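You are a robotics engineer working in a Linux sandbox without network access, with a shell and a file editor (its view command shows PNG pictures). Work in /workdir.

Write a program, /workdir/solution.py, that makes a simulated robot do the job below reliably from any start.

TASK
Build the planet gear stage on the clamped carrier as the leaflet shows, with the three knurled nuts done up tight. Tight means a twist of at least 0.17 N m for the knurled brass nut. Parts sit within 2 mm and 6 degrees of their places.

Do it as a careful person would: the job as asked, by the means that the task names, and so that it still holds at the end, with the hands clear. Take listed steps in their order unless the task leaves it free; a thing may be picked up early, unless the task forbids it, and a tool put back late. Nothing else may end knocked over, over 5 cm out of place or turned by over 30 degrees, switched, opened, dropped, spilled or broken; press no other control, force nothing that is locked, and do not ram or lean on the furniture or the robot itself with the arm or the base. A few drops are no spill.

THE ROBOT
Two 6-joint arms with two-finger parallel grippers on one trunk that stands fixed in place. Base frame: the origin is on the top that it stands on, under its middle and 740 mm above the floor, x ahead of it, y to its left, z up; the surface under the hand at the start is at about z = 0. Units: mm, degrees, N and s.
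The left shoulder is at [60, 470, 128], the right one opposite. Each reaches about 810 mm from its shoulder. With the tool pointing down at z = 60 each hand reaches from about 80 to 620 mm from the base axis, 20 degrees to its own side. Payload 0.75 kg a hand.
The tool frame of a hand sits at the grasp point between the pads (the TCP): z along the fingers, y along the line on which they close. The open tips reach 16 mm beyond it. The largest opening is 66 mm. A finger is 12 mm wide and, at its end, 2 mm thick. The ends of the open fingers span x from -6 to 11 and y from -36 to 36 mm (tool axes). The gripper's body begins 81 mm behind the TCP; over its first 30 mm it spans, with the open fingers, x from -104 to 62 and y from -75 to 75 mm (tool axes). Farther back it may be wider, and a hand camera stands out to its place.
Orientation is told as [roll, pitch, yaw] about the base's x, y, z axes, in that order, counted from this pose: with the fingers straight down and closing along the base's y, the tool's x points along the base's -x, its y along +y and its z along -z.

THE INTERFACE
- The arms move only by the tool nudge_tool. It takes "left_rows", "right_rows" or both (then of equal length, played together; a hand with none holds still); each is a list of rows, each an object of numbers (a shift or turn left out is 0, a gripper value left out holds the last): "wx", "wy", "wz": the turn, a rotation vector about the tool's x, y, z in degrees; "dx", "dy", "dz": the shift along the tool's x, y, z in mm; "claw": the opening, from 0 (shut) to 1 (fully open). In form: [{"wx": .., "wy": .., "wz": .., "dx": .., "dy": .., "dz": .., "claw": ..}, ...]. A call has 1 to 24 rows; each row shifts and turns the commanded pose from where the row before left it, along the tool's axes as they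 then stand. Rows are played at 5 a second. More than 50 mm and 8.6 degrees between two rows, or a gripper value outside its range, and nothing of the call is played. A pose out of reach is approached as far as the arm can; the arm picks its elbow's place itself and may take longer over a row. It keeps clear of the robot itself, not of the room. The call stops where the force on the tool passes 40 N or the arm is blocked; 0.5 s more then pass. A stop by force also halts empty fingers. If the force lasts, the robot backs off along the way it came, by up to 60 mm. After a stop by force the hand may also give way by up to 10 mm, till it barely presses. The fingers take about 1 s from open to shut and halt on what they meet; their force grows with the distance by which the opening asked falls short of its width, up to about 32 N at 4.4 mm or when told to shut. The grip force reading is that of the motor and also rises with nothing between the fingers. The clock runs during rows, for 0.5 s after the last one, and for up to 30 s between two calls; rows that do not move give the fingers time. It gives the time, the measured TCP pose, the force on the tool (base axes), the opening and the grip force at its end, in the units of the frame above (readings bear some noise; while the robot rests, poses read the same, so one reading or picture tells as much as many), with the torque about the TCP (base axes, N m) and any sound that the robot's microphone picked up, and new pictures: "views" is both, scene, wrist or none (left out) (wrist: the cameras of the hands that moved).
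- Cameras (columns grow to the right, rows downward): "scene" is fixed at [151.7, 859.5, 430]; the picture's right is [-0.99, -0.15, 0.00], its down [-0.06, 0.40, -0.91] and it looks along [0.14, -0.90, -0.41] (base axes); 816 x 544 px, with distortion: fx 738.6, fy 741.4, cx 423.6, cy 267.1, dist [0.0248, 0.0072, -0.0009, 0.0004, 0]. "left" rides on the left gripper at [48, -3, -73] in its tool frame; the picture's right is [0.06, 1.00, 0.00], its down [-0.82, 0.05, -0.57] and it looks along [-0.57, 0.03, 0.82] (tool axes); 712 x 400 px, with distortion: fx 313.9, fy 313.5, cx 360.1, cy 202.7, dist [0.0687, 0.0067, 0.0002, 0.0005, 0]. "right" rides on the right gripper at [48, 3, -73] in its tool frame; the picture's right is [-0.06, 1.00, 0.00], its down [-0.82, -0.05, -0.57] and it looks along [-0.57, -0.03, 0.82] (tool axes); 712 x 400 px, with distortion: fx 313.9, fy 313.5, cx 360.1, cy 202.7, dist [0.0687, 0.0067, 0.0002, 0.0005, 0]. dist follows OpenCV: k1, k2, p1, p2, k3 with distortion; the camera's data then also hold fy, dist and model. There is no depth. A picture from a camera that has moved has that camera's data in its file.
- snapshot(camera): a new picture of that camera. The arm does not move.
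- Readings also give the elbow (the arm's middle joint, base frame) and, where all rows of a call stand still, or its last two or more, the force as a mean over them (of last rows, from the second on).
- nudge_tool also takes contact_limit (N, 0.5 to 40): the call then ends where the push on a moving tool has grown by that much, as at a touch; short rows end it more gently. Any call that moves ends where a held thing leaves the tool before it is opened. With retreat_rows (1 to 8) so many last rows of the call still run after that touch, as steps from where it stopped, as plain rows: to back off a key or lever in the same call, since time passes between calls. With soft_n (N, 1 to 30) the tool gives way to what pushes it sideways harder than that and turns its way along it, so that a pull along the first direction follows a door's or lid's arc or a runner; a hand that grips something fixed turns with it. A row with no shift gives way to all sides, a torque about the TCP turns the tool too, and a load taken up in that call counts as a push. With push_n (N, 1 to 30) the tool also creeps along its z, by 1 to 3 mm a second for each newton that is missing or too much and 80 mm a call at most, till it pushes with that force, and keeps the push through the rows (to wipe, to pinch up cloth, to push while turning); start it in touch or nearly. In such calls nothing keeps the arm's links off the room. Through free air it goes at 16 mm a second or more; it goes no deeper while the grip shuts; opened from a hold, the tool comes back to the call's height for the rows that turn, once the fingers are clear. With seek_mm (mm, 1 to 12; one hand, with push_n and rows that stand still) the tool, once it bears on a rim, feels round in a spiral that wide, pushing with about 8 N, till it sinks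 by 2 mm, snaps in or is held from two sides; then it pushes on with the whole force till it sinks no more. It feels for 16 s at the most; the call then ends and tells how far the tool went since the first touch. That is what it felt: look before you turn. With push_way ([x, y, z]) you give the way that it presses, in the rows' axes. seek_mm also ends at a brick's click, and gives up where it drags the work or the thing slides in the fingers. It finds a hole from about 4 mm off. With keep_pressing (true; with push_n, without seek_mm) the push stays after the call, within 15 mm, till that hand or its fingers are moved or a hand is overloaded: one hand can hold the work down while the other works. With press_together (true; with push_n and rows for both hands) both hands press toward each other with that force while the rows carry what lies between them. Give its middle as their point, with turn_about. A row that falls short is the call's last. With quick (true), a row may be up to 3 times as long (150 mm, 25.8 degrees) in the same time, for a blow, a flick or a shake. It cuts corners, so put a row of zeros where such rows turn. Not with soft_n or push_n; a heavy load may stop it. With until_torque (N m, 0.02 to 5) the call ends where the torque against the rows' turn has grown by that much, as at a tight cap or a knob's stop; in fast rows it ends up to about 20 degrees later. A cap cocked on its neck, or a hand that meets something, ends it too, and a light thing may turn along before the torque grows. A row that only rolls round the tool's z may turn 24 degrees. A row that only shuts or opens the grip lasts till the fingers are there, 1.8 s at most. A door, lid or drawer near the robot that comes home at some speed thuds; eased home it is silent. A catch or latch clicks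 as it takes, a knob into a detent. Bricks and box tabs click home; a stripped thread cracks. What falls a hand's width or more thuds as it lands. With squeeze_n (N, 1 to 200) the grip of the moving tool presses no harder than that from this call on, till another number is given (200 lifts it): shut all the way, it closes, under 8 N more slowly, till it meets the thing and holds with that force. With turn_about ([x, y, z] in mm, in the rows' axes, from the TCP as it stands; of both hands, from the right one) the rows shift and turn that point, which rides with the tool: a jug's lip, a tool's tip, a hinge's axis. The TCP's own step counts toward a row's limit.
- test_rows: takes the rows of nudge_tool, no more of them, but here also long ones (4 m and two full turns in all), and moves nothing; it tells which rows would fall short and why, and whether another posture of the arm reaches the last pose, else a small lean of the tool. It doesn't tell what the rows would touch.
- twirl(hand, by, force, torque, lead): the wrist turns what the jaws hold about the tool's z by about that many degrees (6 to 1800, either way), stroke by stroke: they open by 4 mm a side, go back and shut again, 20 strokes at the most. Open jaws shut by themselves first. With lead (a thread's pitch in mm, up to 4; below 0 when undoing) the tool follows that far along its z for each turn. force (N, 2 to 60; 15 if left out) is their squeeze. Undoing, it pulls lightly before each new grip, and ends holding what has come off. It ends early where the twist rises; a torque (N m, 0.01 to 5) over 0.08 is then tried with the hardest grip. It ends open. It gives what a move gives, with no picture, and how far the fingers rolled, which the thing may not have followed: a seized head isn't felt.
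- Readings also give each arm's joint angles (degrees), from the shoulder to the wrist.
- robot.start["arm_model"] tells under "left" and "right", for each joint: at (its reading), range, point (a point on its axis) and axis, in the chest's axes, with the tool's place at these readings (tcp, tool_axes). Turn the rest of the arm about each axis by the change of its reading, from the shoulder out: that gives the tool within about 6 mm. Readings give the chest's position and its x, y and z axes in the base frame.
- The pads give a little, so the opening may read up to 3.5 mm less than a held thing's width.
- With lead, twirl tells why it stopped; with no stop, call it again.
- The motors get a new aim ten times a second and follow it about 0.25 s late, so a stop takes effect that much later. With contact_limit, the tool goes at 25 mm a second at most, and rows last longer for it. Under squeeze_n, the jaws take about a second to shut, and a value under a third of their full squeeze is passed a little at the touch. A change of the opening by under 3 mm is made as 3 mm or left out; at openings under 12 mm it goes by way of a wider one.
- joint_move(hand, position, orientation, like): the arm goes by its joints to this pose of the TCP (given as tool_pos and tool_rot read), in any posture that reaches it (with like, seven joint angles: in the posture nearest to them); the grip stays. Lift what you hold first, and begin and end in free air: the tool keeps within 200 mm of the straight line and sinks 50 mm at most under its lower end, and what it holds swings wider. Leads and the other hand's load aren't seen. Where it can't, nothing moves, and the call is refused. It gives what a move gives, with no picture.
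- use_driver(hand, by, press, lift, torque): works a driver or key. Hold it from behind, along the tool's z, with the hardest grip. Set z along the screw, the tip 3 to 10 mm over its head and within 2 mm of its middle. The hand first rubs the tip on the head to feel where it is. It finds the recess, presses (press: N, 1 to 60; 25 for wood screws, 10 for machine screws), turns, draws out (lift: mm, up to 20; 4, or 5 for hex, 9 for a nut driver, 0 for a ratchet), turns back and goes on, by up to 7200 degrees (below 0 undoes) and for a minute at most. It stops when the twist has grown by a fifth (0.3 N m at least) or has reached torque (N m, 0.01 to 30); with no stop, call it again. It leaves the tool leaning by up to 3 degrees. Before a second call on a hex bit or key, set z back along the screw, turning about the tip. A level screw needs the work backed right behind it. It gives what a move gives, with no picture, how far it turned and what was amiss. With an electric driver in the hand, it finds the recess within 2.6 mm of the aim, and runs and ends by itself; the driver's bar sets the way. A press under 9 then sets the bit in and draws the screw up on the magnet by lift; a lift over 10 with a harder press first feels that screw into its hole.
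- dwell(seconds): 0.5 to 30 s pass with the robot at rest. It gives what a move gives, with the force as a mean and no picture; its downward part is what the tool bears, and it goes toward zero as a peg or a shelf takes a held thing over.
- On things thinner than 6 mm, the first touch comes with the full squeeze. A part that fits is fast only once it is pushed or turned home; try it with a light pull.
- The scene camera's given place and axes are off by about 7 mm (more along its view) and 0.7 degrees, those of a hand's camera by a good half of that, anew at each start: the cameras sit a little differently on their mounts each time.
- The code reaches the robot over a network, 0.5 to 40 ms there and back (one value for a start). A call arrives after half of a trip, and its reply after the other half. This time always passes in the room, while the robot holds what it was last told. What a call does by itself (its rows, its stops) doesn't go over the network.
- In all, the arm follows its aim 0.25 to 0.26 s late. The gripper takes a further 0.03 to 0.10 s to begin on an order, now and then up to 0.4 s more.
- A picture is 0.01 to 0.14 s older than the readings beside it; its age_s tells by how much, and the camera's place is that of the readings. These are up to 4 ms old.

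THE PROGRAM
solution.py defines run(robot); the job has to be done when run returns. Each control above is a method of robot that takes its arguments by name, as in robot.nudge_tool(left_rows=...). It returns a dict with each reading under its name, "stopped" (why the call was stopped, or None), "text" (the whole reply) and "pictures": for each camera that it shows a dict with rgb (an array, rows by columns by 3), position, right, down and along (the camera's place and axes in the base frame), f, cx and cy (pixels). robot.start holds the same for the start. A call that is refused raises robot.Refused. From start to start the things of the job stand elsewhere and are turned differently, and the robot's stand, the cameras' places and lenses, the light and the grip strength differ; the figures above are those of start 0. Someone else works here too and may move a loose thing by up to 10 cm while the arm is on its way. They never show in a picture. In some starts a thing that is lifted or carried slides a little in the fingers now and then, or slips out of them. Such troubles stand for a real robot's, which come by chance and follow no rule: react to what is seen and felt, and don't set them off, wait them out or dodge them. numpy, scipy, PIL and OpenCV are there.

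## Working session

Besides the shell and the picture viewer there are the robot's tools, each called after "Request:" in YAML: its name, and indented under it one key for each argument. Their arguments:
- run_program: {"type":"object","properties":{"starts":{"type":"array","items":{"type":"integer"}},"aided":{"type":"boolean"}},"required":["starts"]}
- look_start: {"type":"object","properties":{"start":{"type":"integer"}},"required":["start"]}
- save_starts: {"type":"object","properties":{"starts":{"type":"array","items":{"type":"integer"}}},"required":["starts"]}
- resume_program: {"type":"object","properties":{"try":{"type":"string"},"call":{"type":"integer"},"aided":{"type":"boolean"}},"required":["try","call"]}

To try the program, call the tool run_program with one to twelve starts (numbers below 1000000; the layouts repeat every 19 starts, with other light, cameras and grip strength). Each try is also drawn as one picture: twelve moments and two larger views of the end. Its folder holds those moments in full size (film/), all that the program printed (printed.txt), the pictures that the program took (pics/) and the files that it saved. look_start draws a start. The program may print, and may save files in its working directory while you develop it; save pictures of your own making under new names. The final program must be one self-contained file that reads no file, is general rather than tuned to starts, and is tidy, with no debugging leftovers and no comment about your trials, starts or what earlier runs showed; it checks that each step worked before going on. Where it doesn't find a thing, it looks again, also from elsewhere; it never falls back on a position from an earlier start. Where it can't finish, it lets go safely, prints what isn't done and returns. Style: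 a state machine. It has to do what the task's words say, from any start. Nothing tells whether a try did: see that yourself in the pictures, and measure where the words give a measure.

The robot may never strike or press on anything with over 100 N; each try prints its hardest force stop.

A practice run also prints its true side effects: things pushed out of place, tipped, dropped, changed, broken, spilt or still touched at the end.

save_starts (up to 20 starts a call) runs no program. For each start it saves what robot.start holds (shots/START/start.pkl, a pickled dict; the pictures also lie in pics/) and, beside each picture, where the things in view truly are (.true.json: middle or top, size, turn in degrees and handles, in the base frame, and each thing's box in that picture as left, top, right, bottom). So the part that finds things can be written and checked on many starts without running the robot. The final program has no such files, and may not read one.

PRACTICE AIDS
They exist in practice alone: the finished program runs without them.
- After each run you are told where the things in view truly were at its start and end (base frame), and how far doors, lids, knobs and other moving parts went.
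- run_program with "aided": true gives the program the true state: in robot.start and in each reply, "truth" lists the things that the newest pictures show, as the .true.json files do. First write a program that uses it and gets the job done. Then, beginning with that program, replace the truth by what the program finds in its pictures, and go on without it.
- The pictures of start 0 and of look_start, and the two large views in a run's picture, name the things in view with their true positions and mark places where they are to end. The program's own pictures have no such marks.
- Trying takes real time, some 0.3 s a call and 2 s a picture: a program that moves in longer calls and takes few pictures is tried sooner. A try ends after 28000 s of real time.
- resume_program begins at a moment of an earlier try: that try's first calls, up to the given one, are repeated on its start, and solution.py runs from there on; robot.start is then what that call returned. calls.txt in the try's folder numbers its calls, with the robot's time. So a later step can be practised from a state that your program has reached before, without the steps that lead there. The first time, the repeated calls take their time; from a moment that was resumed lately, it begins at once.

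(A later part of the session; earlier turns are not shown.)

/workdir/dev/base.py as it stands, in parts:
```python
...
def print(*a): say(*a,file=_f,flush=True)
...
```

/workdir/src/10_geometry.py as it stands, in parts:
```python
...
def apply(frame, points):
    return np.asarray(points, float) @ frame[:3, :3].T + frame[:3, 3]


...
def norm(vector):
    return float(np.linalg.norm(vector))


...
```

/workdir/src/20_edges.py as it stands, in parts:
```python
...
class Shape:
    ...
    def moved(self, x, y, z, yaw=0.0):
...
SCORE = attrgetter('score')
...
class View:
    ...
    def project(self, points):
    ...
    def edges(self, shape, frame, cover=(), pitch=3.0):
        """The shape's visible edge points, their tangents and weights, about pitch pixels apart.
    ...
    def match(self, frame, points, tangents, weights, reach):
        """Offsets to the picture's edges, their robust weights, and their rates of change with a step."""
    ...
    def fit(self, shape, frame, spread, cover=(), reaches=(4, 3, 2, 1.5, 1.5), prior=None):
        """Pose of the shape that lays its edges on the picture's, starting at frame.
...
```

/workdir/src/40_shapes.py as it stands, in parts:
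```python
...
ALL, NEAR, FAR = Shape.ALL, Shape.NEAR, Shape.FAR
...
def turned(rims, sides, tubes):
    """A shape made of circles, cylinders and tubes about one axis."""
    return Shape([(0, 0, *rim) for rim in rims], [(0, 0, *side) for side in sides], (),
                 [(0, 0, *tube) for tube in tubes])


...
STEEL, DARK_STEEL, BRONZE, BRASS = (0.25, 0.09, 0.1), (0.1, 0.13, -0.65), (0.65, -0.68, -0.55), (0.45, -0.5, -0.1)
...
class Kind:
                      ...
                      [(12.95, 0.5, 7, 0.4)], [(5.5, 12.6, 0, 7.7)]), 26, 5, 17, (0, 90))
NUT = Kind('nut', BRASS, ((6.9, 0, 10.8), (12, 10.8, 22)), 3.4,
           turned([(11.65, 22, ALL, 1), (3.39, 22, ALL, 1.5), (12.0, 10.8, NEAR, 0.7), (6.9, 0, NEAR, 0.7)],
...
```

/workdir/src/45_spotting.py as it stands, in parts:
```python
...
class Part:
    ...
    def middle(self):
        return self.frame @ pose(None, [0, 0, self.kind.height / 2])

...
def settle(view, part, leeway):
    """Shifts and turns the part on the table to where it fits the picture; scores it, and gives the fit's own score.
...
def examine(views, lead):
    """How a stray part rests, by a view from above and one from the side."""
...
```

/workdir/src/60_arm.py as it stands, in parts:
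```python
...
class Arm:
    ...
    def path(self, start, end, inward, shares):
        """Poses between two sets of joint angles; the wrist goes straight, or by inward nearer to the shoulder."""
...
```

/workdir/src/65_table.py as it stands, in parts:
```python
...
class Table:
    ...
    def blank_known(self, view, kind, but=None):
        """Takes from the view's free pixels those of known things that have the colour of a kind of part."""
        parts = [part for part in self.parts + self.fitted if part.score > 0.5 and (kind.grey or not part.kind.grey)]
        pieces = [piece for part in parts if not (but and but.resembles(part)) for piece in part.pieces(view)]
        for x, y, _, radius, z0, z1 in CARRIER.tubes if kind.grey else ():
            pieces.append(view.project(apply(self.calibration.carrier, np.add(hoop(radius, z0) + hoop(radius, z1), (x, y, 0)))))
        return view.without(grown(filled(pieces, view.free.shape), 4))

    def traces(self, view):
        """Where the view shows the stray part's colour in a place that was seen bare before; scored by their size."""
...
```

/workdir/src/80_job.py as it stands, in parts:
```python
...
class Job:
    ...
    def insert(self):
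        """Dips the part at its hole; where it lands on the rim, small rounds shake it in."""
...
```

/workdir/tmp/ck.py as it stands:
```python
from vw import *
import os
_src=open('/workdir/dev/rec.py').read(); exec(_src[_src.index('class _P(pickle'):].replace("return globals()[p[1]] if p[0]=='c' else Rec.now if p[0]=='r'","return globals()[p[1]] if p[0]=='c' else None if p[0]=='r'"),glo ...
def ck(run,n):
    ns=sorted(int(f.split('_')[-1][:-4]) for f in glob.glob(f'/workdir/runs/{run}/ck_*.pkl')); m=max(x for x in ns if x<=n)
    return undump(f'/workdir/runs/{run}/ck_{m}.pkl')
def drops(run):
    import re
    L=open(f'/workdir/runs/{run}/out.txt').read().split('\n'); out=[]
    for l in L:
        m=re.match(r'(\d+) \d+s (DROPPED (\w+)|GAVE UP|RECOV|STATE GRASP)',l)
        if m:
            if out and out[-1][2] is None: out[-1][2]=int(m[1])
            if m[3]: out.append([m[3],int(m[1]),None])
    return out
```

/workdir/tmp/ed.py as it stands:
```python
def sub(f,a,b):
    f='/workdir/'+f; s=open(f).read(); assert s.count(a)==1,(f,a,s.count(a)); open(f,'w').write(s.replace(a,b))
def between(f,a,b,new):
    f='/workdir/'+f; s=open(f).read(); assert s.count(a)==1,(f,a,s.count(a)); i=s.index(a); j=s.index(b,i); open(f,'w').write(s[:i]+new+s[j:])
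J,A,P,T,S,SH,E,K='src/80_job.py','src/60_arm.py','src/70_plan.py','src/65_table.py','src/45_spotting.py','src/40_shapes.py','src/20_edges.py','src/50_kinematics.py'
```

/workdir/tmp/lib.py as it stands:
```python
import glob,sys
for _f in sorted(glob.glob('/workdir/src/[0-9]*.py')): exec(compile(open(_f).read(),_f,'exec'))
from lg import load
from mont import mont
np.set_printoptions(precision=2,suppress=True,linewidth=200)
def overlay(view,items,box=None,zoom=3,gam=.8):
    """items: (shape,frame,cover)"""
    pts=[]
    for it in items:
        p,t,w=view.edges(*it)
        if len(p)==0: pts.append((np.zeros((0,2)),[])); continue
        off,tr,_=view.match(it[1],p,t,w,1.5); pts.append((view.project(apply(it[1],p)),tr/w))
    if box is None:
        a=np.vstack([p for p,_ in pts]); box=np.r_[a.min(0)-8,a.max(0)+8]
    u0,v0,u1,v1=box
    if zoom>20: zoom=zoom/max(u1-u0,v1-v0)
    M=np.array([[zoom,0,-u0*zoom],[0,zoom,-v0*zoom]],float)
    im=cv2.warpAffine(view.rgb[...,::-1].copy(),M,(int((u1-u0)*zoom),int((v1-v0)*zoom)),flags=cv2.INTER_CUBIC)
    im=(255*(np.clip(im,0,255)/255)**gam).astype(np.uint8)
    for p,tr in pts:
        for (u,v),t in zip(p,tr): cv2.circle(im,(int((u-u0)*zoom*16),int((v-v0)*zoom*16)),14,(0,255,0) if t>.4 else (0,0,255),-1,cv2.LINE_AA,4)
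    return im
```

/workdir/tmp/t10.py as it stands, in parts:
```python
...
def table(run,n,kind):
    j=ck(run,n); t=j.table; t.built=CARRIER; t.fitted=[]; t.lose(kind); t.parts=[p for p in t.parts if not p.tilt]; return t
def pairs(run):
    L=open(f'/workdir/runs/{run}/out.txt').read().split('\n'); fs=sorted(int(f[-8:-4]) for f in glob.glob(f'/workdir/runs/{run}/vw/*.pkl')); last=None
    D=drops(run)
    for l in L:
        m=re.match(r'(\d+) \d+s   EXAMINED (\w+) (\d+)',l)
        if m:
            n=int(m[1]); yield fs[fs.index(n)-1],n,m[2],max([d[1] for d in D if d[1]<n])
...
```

```bash
cd /workdir && cat tmp/t10.py tmp/sv.py | head -60; cd tmp && time python t10.py 2>&1 | tail -70 | cut -c1-190
```

```text
from ck import *
import re
def table(run,n,kind):
    j=ck(run,n); t=j.table; t.built=CARRIER; t.fitted=[]; t.lose(kind); t.parts=[p for p in t.parts if not p.tilt]; return t
def pairs(run):
    L=open(f'/workdir/runs/{run}/out.txt').read().split('\n'); fs=sorted(int(f[-8:-4]) for f in glob.glob(f'/workdir/runs/{run}/vw/*.pkl')); last=None
    D=drops(run)
    for l in L:
        m=re.match(r'(\d+) \d+s   EXAMINED (\w+) (\d+)',l)
        if m:
            n=int(m[1]); yield fs[fs.index(n)-1],n,m[2],max([d[1] for d in D if d[1]<n])
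if __name__=='__main__':
  seen=set()
  for r in ('114','117','121','123'):
    run='019_start'+r
    for a,b,name,lo in pairs(run):
        k=K[name]; t=table(run,lo,k); V=[vw(run,a),vw(run,b)]; aim=V[0].e['part'][2]
        key=(r,name,tuple(np.round(aim/15)))
        if key in seen: continue
        seen.add(key)
        T=[x for v in V for x in v.e['truth'] if NAMES.get(x['name'])==name and norm(x['centre'][:2]-aim)<45]
        leads=[l for l in t.traces(V[0]) if norm(l.place-aim)<50]
        s=''
        if leads:
            lead=max(leads,key=SCORE); p=examine([t.blank_known(v,k) for v in V],lead)
            s='lead %.2f l%.0f -> %d h%d l%.0f s%.2f'%(lead.score,lead.level,p.tilt,wrap(p.heading),p.level,p.score)+(' '+str((p.middle[:3,3]-T[0]['centre']).round()) if T else '')
        if leads: s+='  '+str([(t_,round(float(examine([t.blank_known(v,k) for v in V],replace(lead,kind=replace(k,tilts=(t_,)))).score),2)) for t_ in k.tilts])
        print(r,a,name,(T[0]['tilt'],T[0]['yaw']) if T else '-',s)
from lib import *
import pickle,glob
NAMES={'planet pin':'pin','flanged bronze bush':'bush','planet gear':'planet','toothed ring gear':'ring','sun gear shaft':'sun','carrier top plate':'plate','sun shaft bearing':'bearing','knurled brass nut':'nut'}
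RUNS=sorted(glob.glob('/workdir/runs/01[23]_*'))
def views(d):
    D=pickle.load(open(d+'/views.pkl','rb')); T={}
    for e in D:
        for t in e['truth'] or []:
            if t['name'] in NAMES: T[NAMES[t['name']],round(t['centre'][0]/4),round(t['centre'][1]/4)]=t
    T=[(k[0],np.array(t['centre']),t) for k,t in T.items()]
    for e in D:
        v=View({**e['pic'],'rgb':cv2.imdecode(e['png'],1)}); v.camera=e['camera']; blank_fingers(v,e['tool'],e['opening']); v.e=e
        yield v,T
K={k.name:k for k in KINDS}
114 176 nut (180, -13.0) lead 0.51 l0 -> 180 h0 l0 s0.71 [ 0. -3.  0.]  [(0, 0.53), (90, 0.55), (65, 0.56), (180, 0.71)]
114 233 nut (180, -15.0) lead 0.16 l0 -> 180 h0 l0 s0.72 [ 2. -2.  0.]  [(0, 0.7), (90, 0.57), (65, 0.48), (180, 0.72)]
114 253 sun (90, -109.0) lead 1.00 l0 -> 90 h-18 l0 s0.81 [ 1. -4. -1.]  [(0, 0.47), (90, 0.81), (107, 0.79)]
114 265 sun (108, -119.0) lead 0.86 l0 -> 107 h-36 l0 s0.67 [ 1. -4. -0.]  [(0, 0.49), (90, 0.68), (107, 0.67)]
114 285 sun (90, -127.0) lead 0.98 l0 -> 90 h-36 l0 s0.80 [ 1. -3. -1.]  [(0, 0.42), (90, 0.8), (107, 0.71)]
114 311 sun (108, -23.0) lead 0.84 l0 -> 107 h141 l0 s0.71 [ 0. -3. -0.]  [(0, 0.46), (90, 0.7), (107, 0.71)]
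114 327 sun (90, 10.0) lead 0.92 l0 -> 90 h97 l0 s0.76 [ 1. -3.  0.]  [(0, 0.46), (90, 0.75), (107, 0.73)]
114 343 sun (90, 8.0) lead 0.82 l0 -> 90 h97 l0 s0.75 [ 1. -3.  0.]  [(0, 0.33), (90, 0.75), (107, 0.73)]
114 383 sun - lead 0.34 l10 -> 0 h0 l0 s0.31  [(0, 0.31), (90, 0.09), (107, 0.12)]
117 128 bush (0, -131.0) lead 0.99 l0 -> 0 h0 l0 s0.84 [-1. -2. -0.]  [(0, 0.84), (101, 0.57), (180, 0.55)]
117 141 bush (0, -133.0) lead 0.98 l0 -> 0 h0 l0 s0.77 [ 1. -2. -0.]  [(0, 0.77), (101, 0.58), (180, 0.36)]
117 190 nut (90, 114.0) lead 0.94 l0 -> 90 h-156 l0 s0.89 [ 3.  1. -0.]  [(0, 0.55), (90, 0.89), (65, 0.76), (180, 0.53)]
117 230 nut (64, 67.0) lead 0.77 l0 -> 65 h174 l0 s0.92 [ 3.  2. -0.]  [(0, 0.5), (90, 0.81), (65, 0.92), (180, 0.46)]
117 253 nut (90, 71.0) lead 0.89 l0 -> 90 h162 l0 s0.85 [3. 2. 0.]  [(0, 0.5), (90, 0.85), (65, 0.74), (180, 0.53)]
117 282 sun (108, -29.0) lead 0.93 l0 -> 107 h-130 l0 s0.75 [ 1.  0. -0.]  [(0, 0.45), (90, 0.75), (107, 0.75)]
117 299 sun (90, -141.0) lead 0.98 l0 -> 90 h129 l0 s0.84 [3. 2. 0.]  [(0, 0.5), (90, 0.83), (107, 0.73)]
117 338 sun - lead 0.21 l0 -> 149 h-105 l41 s0.43  [(0, 0.31), (90, 0.42), (107, 0.43)]
117 367 sun (90, -56.0) lead 0.59 l0 -> 90 h35 l0 s0.67 [ 6.  3. -1.]  [(0, 0.5), (90, 0.67), (107, 0.66)]
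121 40 pin (90, -118.0) lead 0.82 l0 -> 90 h150 l0 s0.77 [ 5. -1.  0.]  [(0, 0.4), (90, 0.77)]
121 65 pin (90, -28.0) lead 0.77 l0 -> 90 h63 l0 s0.78 [ 5. -2.  0.]  [(0, 0.31), (90, 0.78)]
121 93 pin - 
121 100 pin (90, -165.0) lead 0.77 l0 -> 90 h105 l0 s0.73 [ 4. -2.  0.]  [(0, 0.31), (90, 0.73)]
121 121 pin (90, -28.0) lead 0.74 l0 -> 90 h61 l0 s0.72 [ 5. -3.  0.]  [(0, 0.35), (90, 0.72)]
121 161 bush (102, 81.0) lead 0.94 l0 -> 101 h-1 l0 s0.85 [ 3. -2.  0.]  [(0, 0.48), (101, 0.85), (180, 0.48)]
121 185 bush (102, 108.0) lead 0.98 l0 -> 101 h160 l0 s0.85 [ 3. -2.  0.]  [(0, 0.48), (101, 0.85), (180, 0.45)]
121 198 bush (102, -1.0) lead 0.96 l0 -> 101 h52 l0 s0.85 [ 4. -3.  0.]  [(0, 0.5), (101, 0.85), (180, 0.48)]
121 229 bush (102, 61.0) lead 1.00 l0 -> 101 h149 l0 s0.87 [ 3. -4.  0.]  [(0, 0.43), (101, 0.87), (180, 0.41)]
121 284 nut (90, -139.0) lead 0.67 l0 -> 90 h130 l0 s0.74 [ 4. -3. -0.]  [(0, 0.51), (90, 0.74), (65, 0.65), (180, 0.48)]
121 322 nut (64, -119.0) lead 0.76 l0 -> 65 h-39 l0 s0.91 [ 5. -2. -0.]  [(0, 0.51), (90, 0.79), (65, 0.91), (180, 0.53)]
121 339 nut (90, 10.0) lead 0.89 l0 -> 90 h100 l0 s0.91 [ 6. -2. -0.]  [(0, 0.47), (90, 0.91), (65, 0.8), (180, 0.47)]
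121 396 sun - lead 0.22 l10 -> 0 h0 l0 s0.40  [(0, 0.4), (90, 0.38), (107, 0.39)]
121 454 bearing (0, 50.0) lead 0.72 l0 -> 0 h0 l0 s0.85 [1. 1. 0.]  [(0, 0.85), (90, 0.66)]
123 41 pin (68, 127.0) lead 0.88 l0 -> 118 h45 l0 s0.67 [6. 2. 3.]  [(0, 0.37), (90, 0.67)]
123 46 pin (68, 127.0) lead 0.87 l0 -> 108 h48 l2 s0.66 [6. 2. 2.]  [(0, 0.3), (90, 0.66)]
123 209 nut (90, -18.0) lead 1.00 l0 -> 90 h-108 l0 s0.81 [ 9.  3. -0.]  [(0, 0.52), (90, 0.81), (65, 0.71), (180, 0.4)]
123 232 nut (180, -60.0) lead 0.88 l0 -> 90 h-41 l0 s0.74 [8. 5. 1.]  [(0, 0.66), (90, 0.74), (65, 0.73), (180, 0.73)]
123 247 nut (90, -151.0) lead 0.99 l0 -> 90 h120 l0 s0.84 [10.  4.  0.]  [(0, 0.49), (90, 0.84), (65, 0.73), (180, 0.48)]
123 271 nut (64, -91.0) lead 0.78 l0 -> 65 h12 l0 s0.93 [ 8.  5. -0.]  [(0, 0.51), (90, 0.81), (65, 0.93), (180, 0.5)]
123 310 sun (108, -139.0) lead 0.91 l0 -> 107 h131 l0 s0.78 [ 8.  2. -0.]  [(0, 0.58), (90, 0.77), (107, 0.78)]
123 325 sun (90, 60.0) lead 0.93 l0 -> 90 h-30 l0 s0.83 [ 9.  2. -1.]  [(0, 0.51), (90, 0.83), (107, 0.8)]
123 339 sun (90, 59.0) lead 0.93 l0 -> 90 h-30 l0 s0.82 [9. 2. 0.]  [(0, 0.52), (90, 0.81), (107, 0.71)]
123 394 bearing (90, 64.0) lead 0.46 l0 -> 90 h159 l9 s0.59 [4. 1. 9.]  [(0, 0.29), (90, 0.59)]
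123 396 bearing - lead 0.51 l0 -> 94 h53 l0 s0.55  [(0, 0.52), (90, 0.55)]
123 420 bearing - 
real	0m47.132s
user	0m46.425s
sys	0m0.874s
```

```bash
cd /workdir && sed -n 1,135p src/20_edges.py
```

```text
# ---------------------------------------------------------------- pictures and edge fitting

class Shape:
    """Edges of a thing in its own frame, and the upright tubes that make it opaque.

    rims: (x, y, radius, z, arc, weight), where arc says which half shows as an edge.
    sides: (x, y, radius, z0, z1, weight), the outlines of upright cylinders.
    lines: (from, to, facing, weight), seen only from the side that facing points to.
    tubes: (x, y, inner radius, outer radius, z0, z1).
    """

    ALL, NEAR, FAR = 0, 1, -1

    def __init__(self, rims=(), sides=(), lines=(), tubes=()):
        self.rims, self.sides, self.lines = list(rims), list(sides), list(lines)
        self.tubes = np.array(list(tubes), float).reshape(-1, 6)

    def moved(self, x, y, z, yaw=0.0):
        frame = upright(x, y, z, yaw)

        def xy(item):
            return tuple(apply(frame, [item[0], item[1], 0])[:2])

        return Shape([(*xy(r), r[2], r[3] + z, *r[4:]) for r in self.rims],
                     [(*xy(s), s[2], s[3] + z, s[4] + z, s[5]) for s in self.sides],
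                     [(apply(frame, a), apply(frame, b), frame[:3, :3] @ n, w) for a, b, n, w in self.lines],
                     [(*xy(t), t[2], t[3], t[4] + z, t[5] + z) for t in self.tubes])

    def __add__(self, other):
        return Shape(self.rims + other.rims, self.sides + other.sides, self.lines + other.lines,
                     np.vstack([self.tubes, other.tubes]))

    def samples(self, eye, spacing):
        """Points, tangents and weights along the edges, for a camera at eye."""
        out = []
        for x, y, radius, z, arc, weight in self.rims:
            angles = np.linspace(0, 2 * np.pi, max(12, int(6.3 * radius / spacing)), endpoint=False)
            outward = np.c_[np.cos(angles), np.sin(angles), 0 * angles]
            if arc:
                outward = outward[arc * outward[:, :2] @ unit(eye[:2] - (x, y)) > -0.1]
            out.append((outward * radius + (x, y, z), np.cross(UP, outward), weight))
        lines = [(a, b, weight) for a, b, facing, weight in self.lines if np.dot(facing, eye - a) >= 0]
        for x, y, radius, z0, z1, weight in self.sides:
            away = eye[:2] - (x, y)
            if norm(away) > 1.2 * radius:
                half = np.degrees(np.arccos(radius / norm(away)))
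                for sign in (-1, 1):
                    foot = polar(radius, bearing_of(away) + sign * half) + (x, y)
                    lines.append(((*foot, z0), (*foot, z1), weight))
        for a, b, weight in lines:
            along = np.subtract(b, a)
            count = max(2, int(norm(along) / spacing))
            shares = (np.arange(count)[:, None] + 0.5) / count
            out.append((a + shares * along, np.tile(unit(along), (count, 1)), weight))
        return (np.vstack([o[0] for o in out]), np.vstack([o[1] for o in out]),
                np.concatenate([np.full(len(o[0]), float(o[2])) for o in out]))

    def hides(self, points, eye, margin=-0.25):
        """Which of the points lie behind a tube, grown by margin, for a camera at eye."""
        hidden = np.zeros(len(points), bool)
        ray = eye - points
        rise = np.where(abs(ray[:, 2]) < 1e-6, 1e-6, ray[:, 2])
        flat = (ray[:, :2] ** 2).sum(1) + 1e-9
        for x, y, inner, outer, z0, z1 in self.tubes:
            a, b = (z0 - margin - points[:, 2]) / rise, (z1 + margin - points[:, 2]) / rise
            enter, leave = np.maximum(np.minimum(a, b), 0), np.minimum(np.maximum(a, b), 1)
            start = points[:, :2] - (x, y)
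            closest = np.clip(-(start * ray[:, :2]).sum(1) / flat, enter, leave)
            near, first, last = (np.linalg.norm(start + t[:, None] * ray[:, :2], axis=1)
                                 for t in (closest, enter, leave))
            hidden |= (leave > enter) & (near < outer + margin) & (np.maximum(first, last) > inner - margin)
        return hidden

    def gap(self, points):
        """How near each point comes to a tube."""
        gap = np.full(points.shape[:-1], np.inf)
        for x, y, inner, outer, z0, z1 in self.tubes:
            radius = np.hypot(points[..., 0] - x, points[..., 1] - y)
            aside = np.maximum(radius - outer, inner - radius) if inner else radius - outer
            over = np.maximum(points[..., 2] - z1, z0 - points[..., 2])
            gap = np.minimum(gap, np.hypot(aside.clip(0), over.clip(0)) + np.minimum(np.maximum(aside, over), 0))
        return gap


SCORE = attrgetter('score')


@dataclass
class Fit:
    pose: np.ndarray
    score: float          # share of the visible edge points that lie on an edge of the picture
    count: int            # number of visible edge points
    info: np.ndarray      # what the edges alone tell about a step of the pose


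class View:
    """A picture, the pose of its camera, and the pixels that the fingers leave free."""

    def __init__(self, picture):
        self.rgb = picture['rgb'].astype(np.float32)
        self.focal = np.array([picture['f'], picture.get('fy', picture['f'])])
        self.centre = np.array([picture['cx'], picture['cy']])
        self.dist = np.array(picture.get('dist', np.zeros(5)), float)
        axes = np.array([picture['right'], picture['down'], picture['along']]).T
        self.camera = pose(Rotation.from_matrix(axes).as_matrix(), picture['position'])
        self.free = np.ones(self.rgb.shape[:2], bool)
        self.smooth = cv2.GaussianBlur(self.rgb, (0, 0), 0.7)

    @property
    def eye(self):
        return self.camera[:3, 3]

    def without(self, mask):
        """The same view with fewer free pixels."""
        view = copy(self)
        view.tint, view.free = self.tint, self.free & ~mask
        return view

    def project(self, points):
        local = apply(inverse(self.camera), points)
        flat = local[..., :2] / np.maximum(local[..., 2:], 1.0)
        x, y = flat[..., 0], flat[..., 1]
        r2 = np.minimum(x * x + y * y, 4.0)
        k1, k2, p1, p2, k3 = self.dist
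        gain = 1 + r2 * (k1 + r2 * (k2 + r2 * k3))
        bent = np.stack([x * gain + 2 * p1 * x * y + p2 * (r2 + 2 * x * x),
                         y * gain + 2 * p2 * x * y + p1 * (r2 + 2 * y * y)], -1)
        return bent * self.focal + self.centre

    def rays(self, pixels):
        lens = np.array([[self.focal[0], 0, self.centre[0]], [0, self.focal[1], self.centre[1]], [0, 0, 1]])
        flat = cv2.undistortPoints(np.array(pixels, float).reshape(-1, 1, 2), lens, self.dist).reshape(-1, 2)
        return np.c_[flat, np.ones(len(flat))] @ self.camera[:3, :3].T

    def on_level(self, pixels, z):
```

```bash
cd /workdir/tmp && rm -f a.png && cat > t12.py <<'E'
from t10 import *
rows=[]
for r,a0 in (('114',176),('114',233),('123',232)):
    run='019_start'+r
    for a,b,name,lo in pairs(run):
        if a!=a0: continue
        k=K[name]; t=table(run,lo,k); V=[vw(run,a),vw(run,b)]; aim=V[0].e['part'][2]
        lead=max([l for l in t.traces(V[0]) if norm(l.place-aim)<50],key=SCORE)
        p=examine([t.blank_known(v,k) for v in V],replace(lead,kind=replace(k,tilts=(180,))))
        row=[]
        for v in V:
            q=replace(p); s=settle(v,q,4); c=v.project(q.middle[:3,3]).astype(int); print(r,a,s)
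            im=(255*(np.clip(v.rgb[...,::-1],0,255)/255)**.75).astype(np.uint8)
            crop=cv2.resize(cv2.getRectSubPix(im,(70,70),(float(c[0]),float(c[1]))),None,fx=4,fy=4,interpolation=cv2.INTER_CUBIC); ov=crop.copy()
            P,T,W=v.edges(q.shape,q.middle); off,tr,_=v.match(q.middle,P,T,W,2)
            for (u,w),x in zip((v.project(apply(q.middle,P))-c+35)*4,tr/W): cv2.circle(ov,(int(u),int(w)),1,(0,255,0) if x>.4 else (0,0,255),-1)
            row+=[crop,ov]
        rows.append(np.hstack(row))
cv2.imwrite('a.png',np.vstack(rows))
E
python t12.py
```

```text
114 176 0.5338938833082462
114 176 0.6020378211851072
114 233 0.540060204715873
114 233 0.6285205514695366
123 232 0.5711755118012407
123 232 0.6165388269173299
```

View /workdir/tmp/a.png

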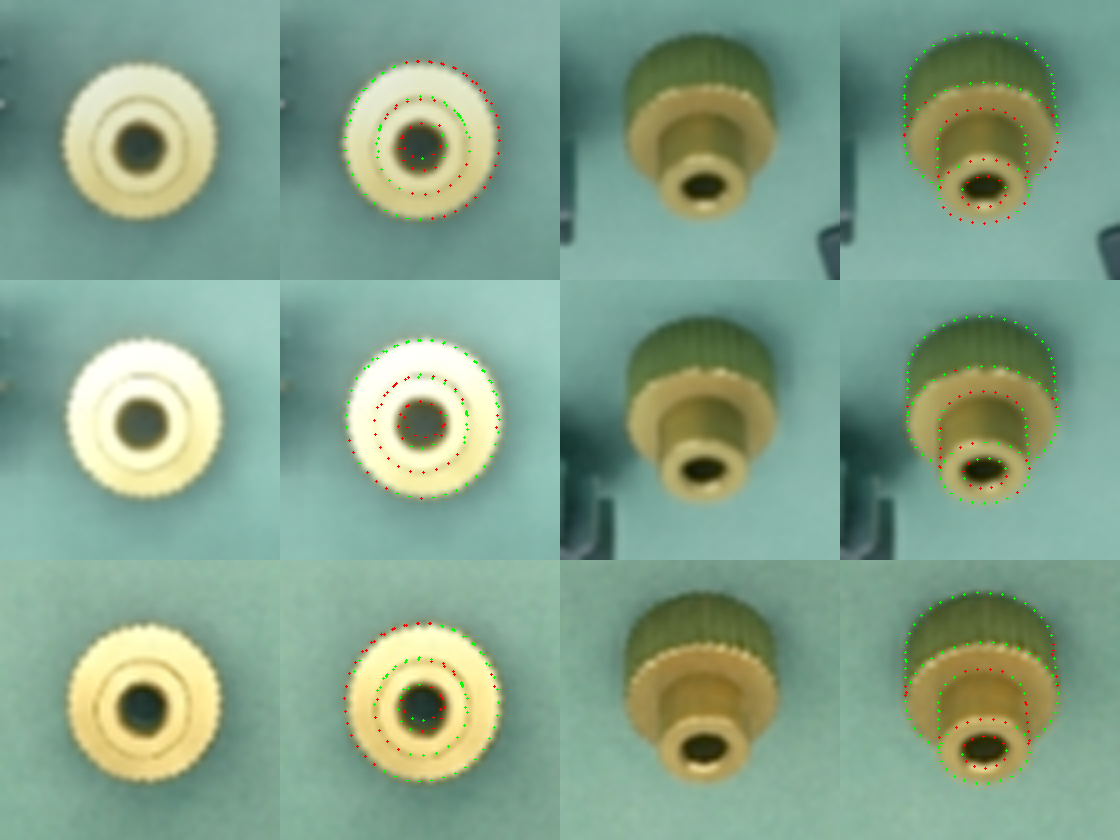

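```bash
cd /workdir/tmp && cat > t13.py <<'E'
from t10 import *
D=[]
for r,a0 in (('114',176),('114',233),('123',232)):
    run='019_start'+r
    for a,b,name,lo in pairs(run):
        if a!=a0: continue
        k=K[name]; t=table(run,lo,k); V=[vw(run,a),vw(run,b)]; aim=V[0].e['part'][2]
        lead=max([l for l in t.traces(V[0]) if norm(l.place-aim)<50],key=SCORE)
        p=examine([t.blank_known(v,k) for v in V],replace(lead,kind=replace(k,tilts=(180,))))
        for v in V: q=replace(p); settle(v,q,4); D.append((v,q))
def shape(x):
    rb,zb,rc,zc,rh,zh,rf,zf,rs=x
    return turned([(rb,zb,ALL,1),(rc,zc,ALL,.7),(rh,zh,ALL,1),(rf,zf,ALL,.7)],[(rf,11.5,21,.7),(rs,1,10,.7)],[(3.6,11.4,11.5,21.7),(3.7,6.3,1,11)]).moved(0,0,-11)
def sc(x): return [v.fit(shape(x),q.middle,[2,2,2,1,1,3],reaches=(3,2,2)).score for v,q in D]
x=np.array([3.4,0,6.9,0,12,10.8,12,22,6.9]); best=np.mean(sc(x)); print(best)
for step in (.4,.2,.2):
    for i in range(len(x)):
        for d in (-step,step):
            while True:
                y=x.copy(); y[i]+=d; s=np.mean(sc(y))
                if s>best+.003: x,best=y,s
                else: break
    print(x.round(2),np.round(sc(x),2))
E
time python t13.py
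```

```text
0.6076439303674243
[ 3.8  0.   6.5  0.  11.6 10.8 12.  21.6  6.5] [0.81 0.68 0.76 0.69 0.82 0.63]
[ 3.8  0.   6.3 -0.2 11.6 10.8 12.  21.6  6.3] [0.88 0.69 0.79 0.68 0.86 0.63]
[ 3.8  0.   6.3 -0.2 11.6 10.8 12.  21.6  6.3] [0.88 0.69 0.79 0.68 0.86 0.63]
real	0m4.384s
user	0m4.379s
sys	0m0.200s
```

```bash
cd /workdir && python - <<'E'
import sys; sys.path.insert(0,'tmp')
from ed import *
sub(SH,"NUT = Kind('nut', BRASS, ((6.9, 0, 10.8), (12, 10.8, 22)), 3.4,","NUT = Kind('nut', BRASS, ((6.4, 0, 10.8), (11.8, 10.8, 22)), 3.8,")
E
cd tmp && cat lib.py && python t10.py 2>&1 | grep nut | cut -c1-190
```

```text
import glob,sys
for _f in sorted(glob.glob('/workdir/src/[0-9]*.py')): exec(compile(open(_f).read(),_f,'exec'))
from lg import load
from mont import mont
np.set_printoptions(precision=2,suppress=True,linewidth=200)
def overlay(view,items,box=None,zoom=3,gam=.8):
    """items: (shape,frame,cover)"""
    pts=[]
    for it in items:
        p,t,w=view.edges(*it)
        if len(p)==0: pts.append((np.zeros((0,2)),[])); continue
        off,tr,_=view.match(it[1],p,t,w,1.5); pts.append((view.project(apply(it[1],p)),tr/w))
    if box is None:
        a=np.vstack([p for p,_ in pts]); box=np.r_[a.min(0)-8,a.max(0)+8]
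    u0,v0,u1,v1=box
    if zoom>20: zoom=zoom/max(u1-u0,v1-v0)
    M=np.array([[zoom,0,-u0*zoom],[0,zoom,-v0*zoom]],float)
    im=cv2.warpAffine(view.rgb[...,::-1].copy(),M,(int((u1-u0)*zoom),int((v1-v0)*zoom)),flags=cv2.INTER_CUBIC)
    im=(255*(np.clip(im,0,255)/255)**gam).astype(np.uint8)
    for p,tr in pts:
        for (u,v),t in zip(p,tr): cv2.circle(im,(int((u-u0)*zoom*16),int((v-v0)*zoom*16)),14,(0,255,0) if t>.4 else (0,0,255),-1,cv2.LINE_AA,4)
    return im
114 176 nut (180, -13.0) lead 0.53 l0 -> 180 h0 l0 s0.81 [ 0. -3.  0.]  [(0, 0.53), (90, 0.55), (65, 0.56), (180, 0.81)]
114 233 nut (180, -15.0) lead 0.17 l0 -> 180 h0 l0 s0.81 [ 2. -2.  0.]  [(0, 0.7), (90, 0.54), (65, 0.49), (180, 0.81)]
117 190 nut (90, 114.0) lead 0.91 l0 -> 90 h-154 l0 s0.89 [ 3.  1. -0.]  [(0, 0.55), (90, 0.89), (65, 0.78), (180, 0.53)]
117 230 nut (64, 67.0) lead 0.74 l0 -> 65 h175 l0 s0.93 [ 3.  2. -0.]  [(0, 0.5), (90, 0.82), (65, 0.93), (180, 0.44)]
117 253 nut (90, 71.0) lead 0.93 l0 -> 90 h160 l0 s0.85 [ 3.  2. -0.]  [(0, 0.48), (90, 0.85), (65, 0.75), (180, 0.5)]
121 284 nut (90, -139.0) lead 0.69 l0 -> 90 h129 l0 s0.74 [ 4. -3. -0.]  [(0, 0.51), (90, 0.74), (65, 0.65), (180, 0.49)]
121 322 nut (64, -119.0) lead 0.73 l0 -> 65 h-39 l0 s0.90 [ 5. -2. -0.]  [(0, 0.51), (90, 0.79), (65, 0.9), (180, 0.5)]
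121 339 nut (90, 10.0) lead 0.85 l0 -> 90 h99 l0 s0.90 [ 6. -2. -0.]  [(0, 0.47), (90, 0.9), (65, 0.81), (180, 0.46)]
123 209 nut (90, -18.0) lead 0.96 l0 -> 90 h-104 l0 s0.81 [ 9.  3. -0.]  [(0, 0.52), (90, 0.8), (65, 0.71), (180, 0.47)]
123 232 nut (180, -60.0) lead 0.92 l0 -> 180 h0 l0 s0.83 [9. 3. 0.]  [(0, 0.66), (90, 0.75), (65, 0.68), (180, 0.83)]
123 247 nut (90, -151.0) lead 0.98 l0 -> 90 h118 l0 s0.84 [ 9.  3. -0.]  [(0, 0.49), (90, 0.84), (65, 0.73), (180, 0.56)]
123 271 nut (64, -91.0) lead 0.75 l0 -> 65 h11 l0 s0.93 [ 8.  5. -0.]  [(0, 0.53), (90, 0.82), (65, 0.93), (180, 0.46)]
```

```bash
cd /workdir && cat src/30_fingers.py | sed -n 1,40p; grep -n "def apply_all" -A6 src/10_geometry.py; grep -n "def apply(" -A5 src/10_geometry.py; sed -n 135,200p src/20_edges.py
```

```text
# ---------------------------------------------------------------- the gripper (tool axes)

FULL_OPENING = 66.0
TIP = 16.0                                  # how far the fingertips reach beyond the TCP
TIP_FRONT, TIP_BACK = 8.4, -1.45            # where a fingertip's end lies along x
FRONT_EDGE = np.array([0.201, 0.436, -1.0])
BACK_EDGE = np.array([-0.362, 0.101, -1.0])
BODY = np.array([(x, y * side, z) for side in (-1, 1) for x, y, z in (
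    (62, 15, -70), (62, 20, -100), (40, 25, -70), (25, 45, -65), (25, 75, -65), (0, 75, -65), (-30, 75, -65),
    (-30, 45, -65), (-55, 25, -85), (-80, 25, -88), (-104, 25, -88), (-104, 25, -135), (-30, 75, -105),
    (25, 75, -105), (40, 30, -150), (-50, 30, -150), (35, 40, -200), (-35, 40, -200))], float)


def finger_corners(opening):
    """Outer front, inner front and inner back corner of the fingertip on the +y side."""
    y = opening / 2 - 0.04
    return np.array([[TIP_FRONT, y + 1.96, TIP], [TIP_FRONT, y, TIP], [TIP_BACK, y, TIP]])


def finger_shape(opening):
    outer, front, back = finger_corners(opening)
    edges = [(front - (1, 0, 0), back + (1, 0, 0), 2), (back + 2 * BACK_EDGE, back + 38 * BACK_EDGE, 1),
             (outer + 2 * FRONT_EDGE, outer + 36 * FRONT_EDGE, 1)]
    return Shape(lines=[(a * (1, side, 1), b * (1, side, 1), np.zeros(3), weight)
                        for side in (-1, 1) for a, b, weight in edges])


def finger_points(opening):
    """Points all over both fingers."""
    outer, front, back = finger_corners(opening)
    sections = []
    for height in (0, 5, 11, 18, 26, 35, 46, 60):
        a, b = outer + height * FRONT_EDGE, back + height * BACK_EDGE
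        sections += [np.linspace(a, (b[0], a[1], a[2]), 3), np.linspace((a[0], b[1], a[2]), b, 3)]
    return np.vstack([np.vstack(sections) * (1, side, 1) for side in (-1, 1)])


def blank_fingers(view, tool, opening):
    """Marks the pixels of the view that the fingers cover."""
    outer, front, back = finger_corners(opening)
59:def apply_all(frames, points):
60-    """The points as each of many poses carries them."""
61-    return points @ np.swapaxes(frames[..., :3, :3], -1, -2) + frames[..., None, :3, 3]
62-
63-
64-def polar(radius, angle):
65-    return radius * np.array([np.cos(np.radians(angle)), np.sin(np.radians(angle))])
55:def apply(frame, points):
56-    return np.asarray(points, float) @ frame[:3, :3].T + frame[:3, 3]
57-
58-
59-def apply_all(frames, points):
60-    """The points as each of many poses carries them."""
    def on_level(self, pixels, z):
        """Where the rays through the pixels meet the level z."""
        rays = self.rays(pixels)
        return self.eye + rays * ((z - self.eye[2]) / np.minimum(rays[:, 2:], -0.05))

    def shows(self, pixels, border=3):
        height, width = self.free.shape
        u, v = np.round(pixels).astype(int).T
        inside = (u >= border) & (u < width - border) & (v >= border) & (v < height - border)
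        return inside & self.free[np.clip(v, 0, height - 1), np.clip(u, 0, width - 1)]

    def edges(self, shape, frame, cover=(), pitch=3.0):
        """The shape's visible edge points, their tangents and weights, about pitch pixels apart.

        cover lists the (shape, pose) pairs of other things that may be in the way.
        """
        eye = apply(inverse(frame), self.eye)
        points, tangents, weights = shape.samples(eye, pitch * norm(eye) / self.focal[0])
        world = apply(frame, points)
        keep = self.shows(self.project(world))
        keep[keep] = ~shape.hides(points[keep], eye)
        for other, other_frame in cover:
            back = inverse(other_frame)
            keep[keep] = ~other.hides(apply(back, world[keep]), apply(back, self.eye), 0.7)
        return points[keep], tangents[keep], weights[keep]

    def normals(self, frame, points, tangents):
        """The pixels of edge points and the edges' normals there."""
        pixels = self.project(apply(frame, points))
        along = unit(self.project(apply(frame, points + 0.1 * tangents)) - pixels)
        return pixels, along[:, ::-1] * (1, -1)

    def nearest_edges(self, pixels, normals, reach):
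        """Offset along each normal to the likeliest edge within reach, and that edge's contrast."""
        offsets = np.arange(-np.ceil(reach) - 1, np.ceil(reach) + 1.1, 0.5)
        grid = (pixels[:, None] + offsets[:, None] * normals[:, None]).astype(np.float32)
        aside = (0.8 * normals[:, None, ::-1] * (1, -1)).astype(np.float32)
        profile = sum(cv2.remap(self.smooth, grid + side * aside, None, cv2.INTER_CUBIC,
                                borderMode=cv2.BORDER_REPLICATE) for side in (-1, 1)) / 2
        slope = np.linalg.norm(profile[:, 2:] - profile[:, :-2], axis=2)
        before, here, after = slope[:, :-2], slope[:, 1:-1], slope[:, 2:]
        contrast = here / (profile[:, 2:-2].mean(2) + 40)
        merit = np.sqrt(contrast) * np.exp(-(offsets[2:-2] / reach) ** 2) * (here >= before) * (here > after)
        at = np.arange(len(pixels)), merit.argmax(1)
        fine = 0.25 * (before[at] - after[at]) / np.minimum(before[at] - 2 * here[at] + after[at], -1e-6)
        return offsets[2:-2][at[1]] + np.clip(fine, -0.25, 0.25), contrast[at] * (merit[at] > 0)

    def match(self, frame, points, tangents, weights, reach):
        """Offsets to the picture's edges, their robust weights, and their rates of change with a step."""
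        pixels, normals = self.normals(frame, points, tangents)
        offsets, contrast = self.nearest_edges(pixels, normals, reach)
        trust = weights * np.clip(contrast / 0.08 - 0.25, 0, 1) / (1 + (offsets / (0.4 * reach)) ** 2) ** 2
        world = apply(frame, points)
        shift = np.stack([((self.project(world + 0.1 * axis) - pixels) * normals).sum(1) * 10
                          for axis in np.eye(3)], 1)
        return offsets, trust, np.c_[shift, np.radians(np.cross(world - frame[:3, 3], shift))]

    def fit(self, shape, frame, spread, cover=(), reaches=(4, 3, 2, 1.5, 1.5), prior=None):
        """Pose of the shape that lays its edges on the picture's, starting at frame.

        spread gives how far the pose may lie from the prior (frame, if left out): six standard
        deviations or their covariance.
        """
        prior = frame if prior is None else prior
        spread = np.asarray(spread, float)
        stiffness = np.linalg.inv(spread if spread.ndim == 2 else np.diag(spread ** 2))
```

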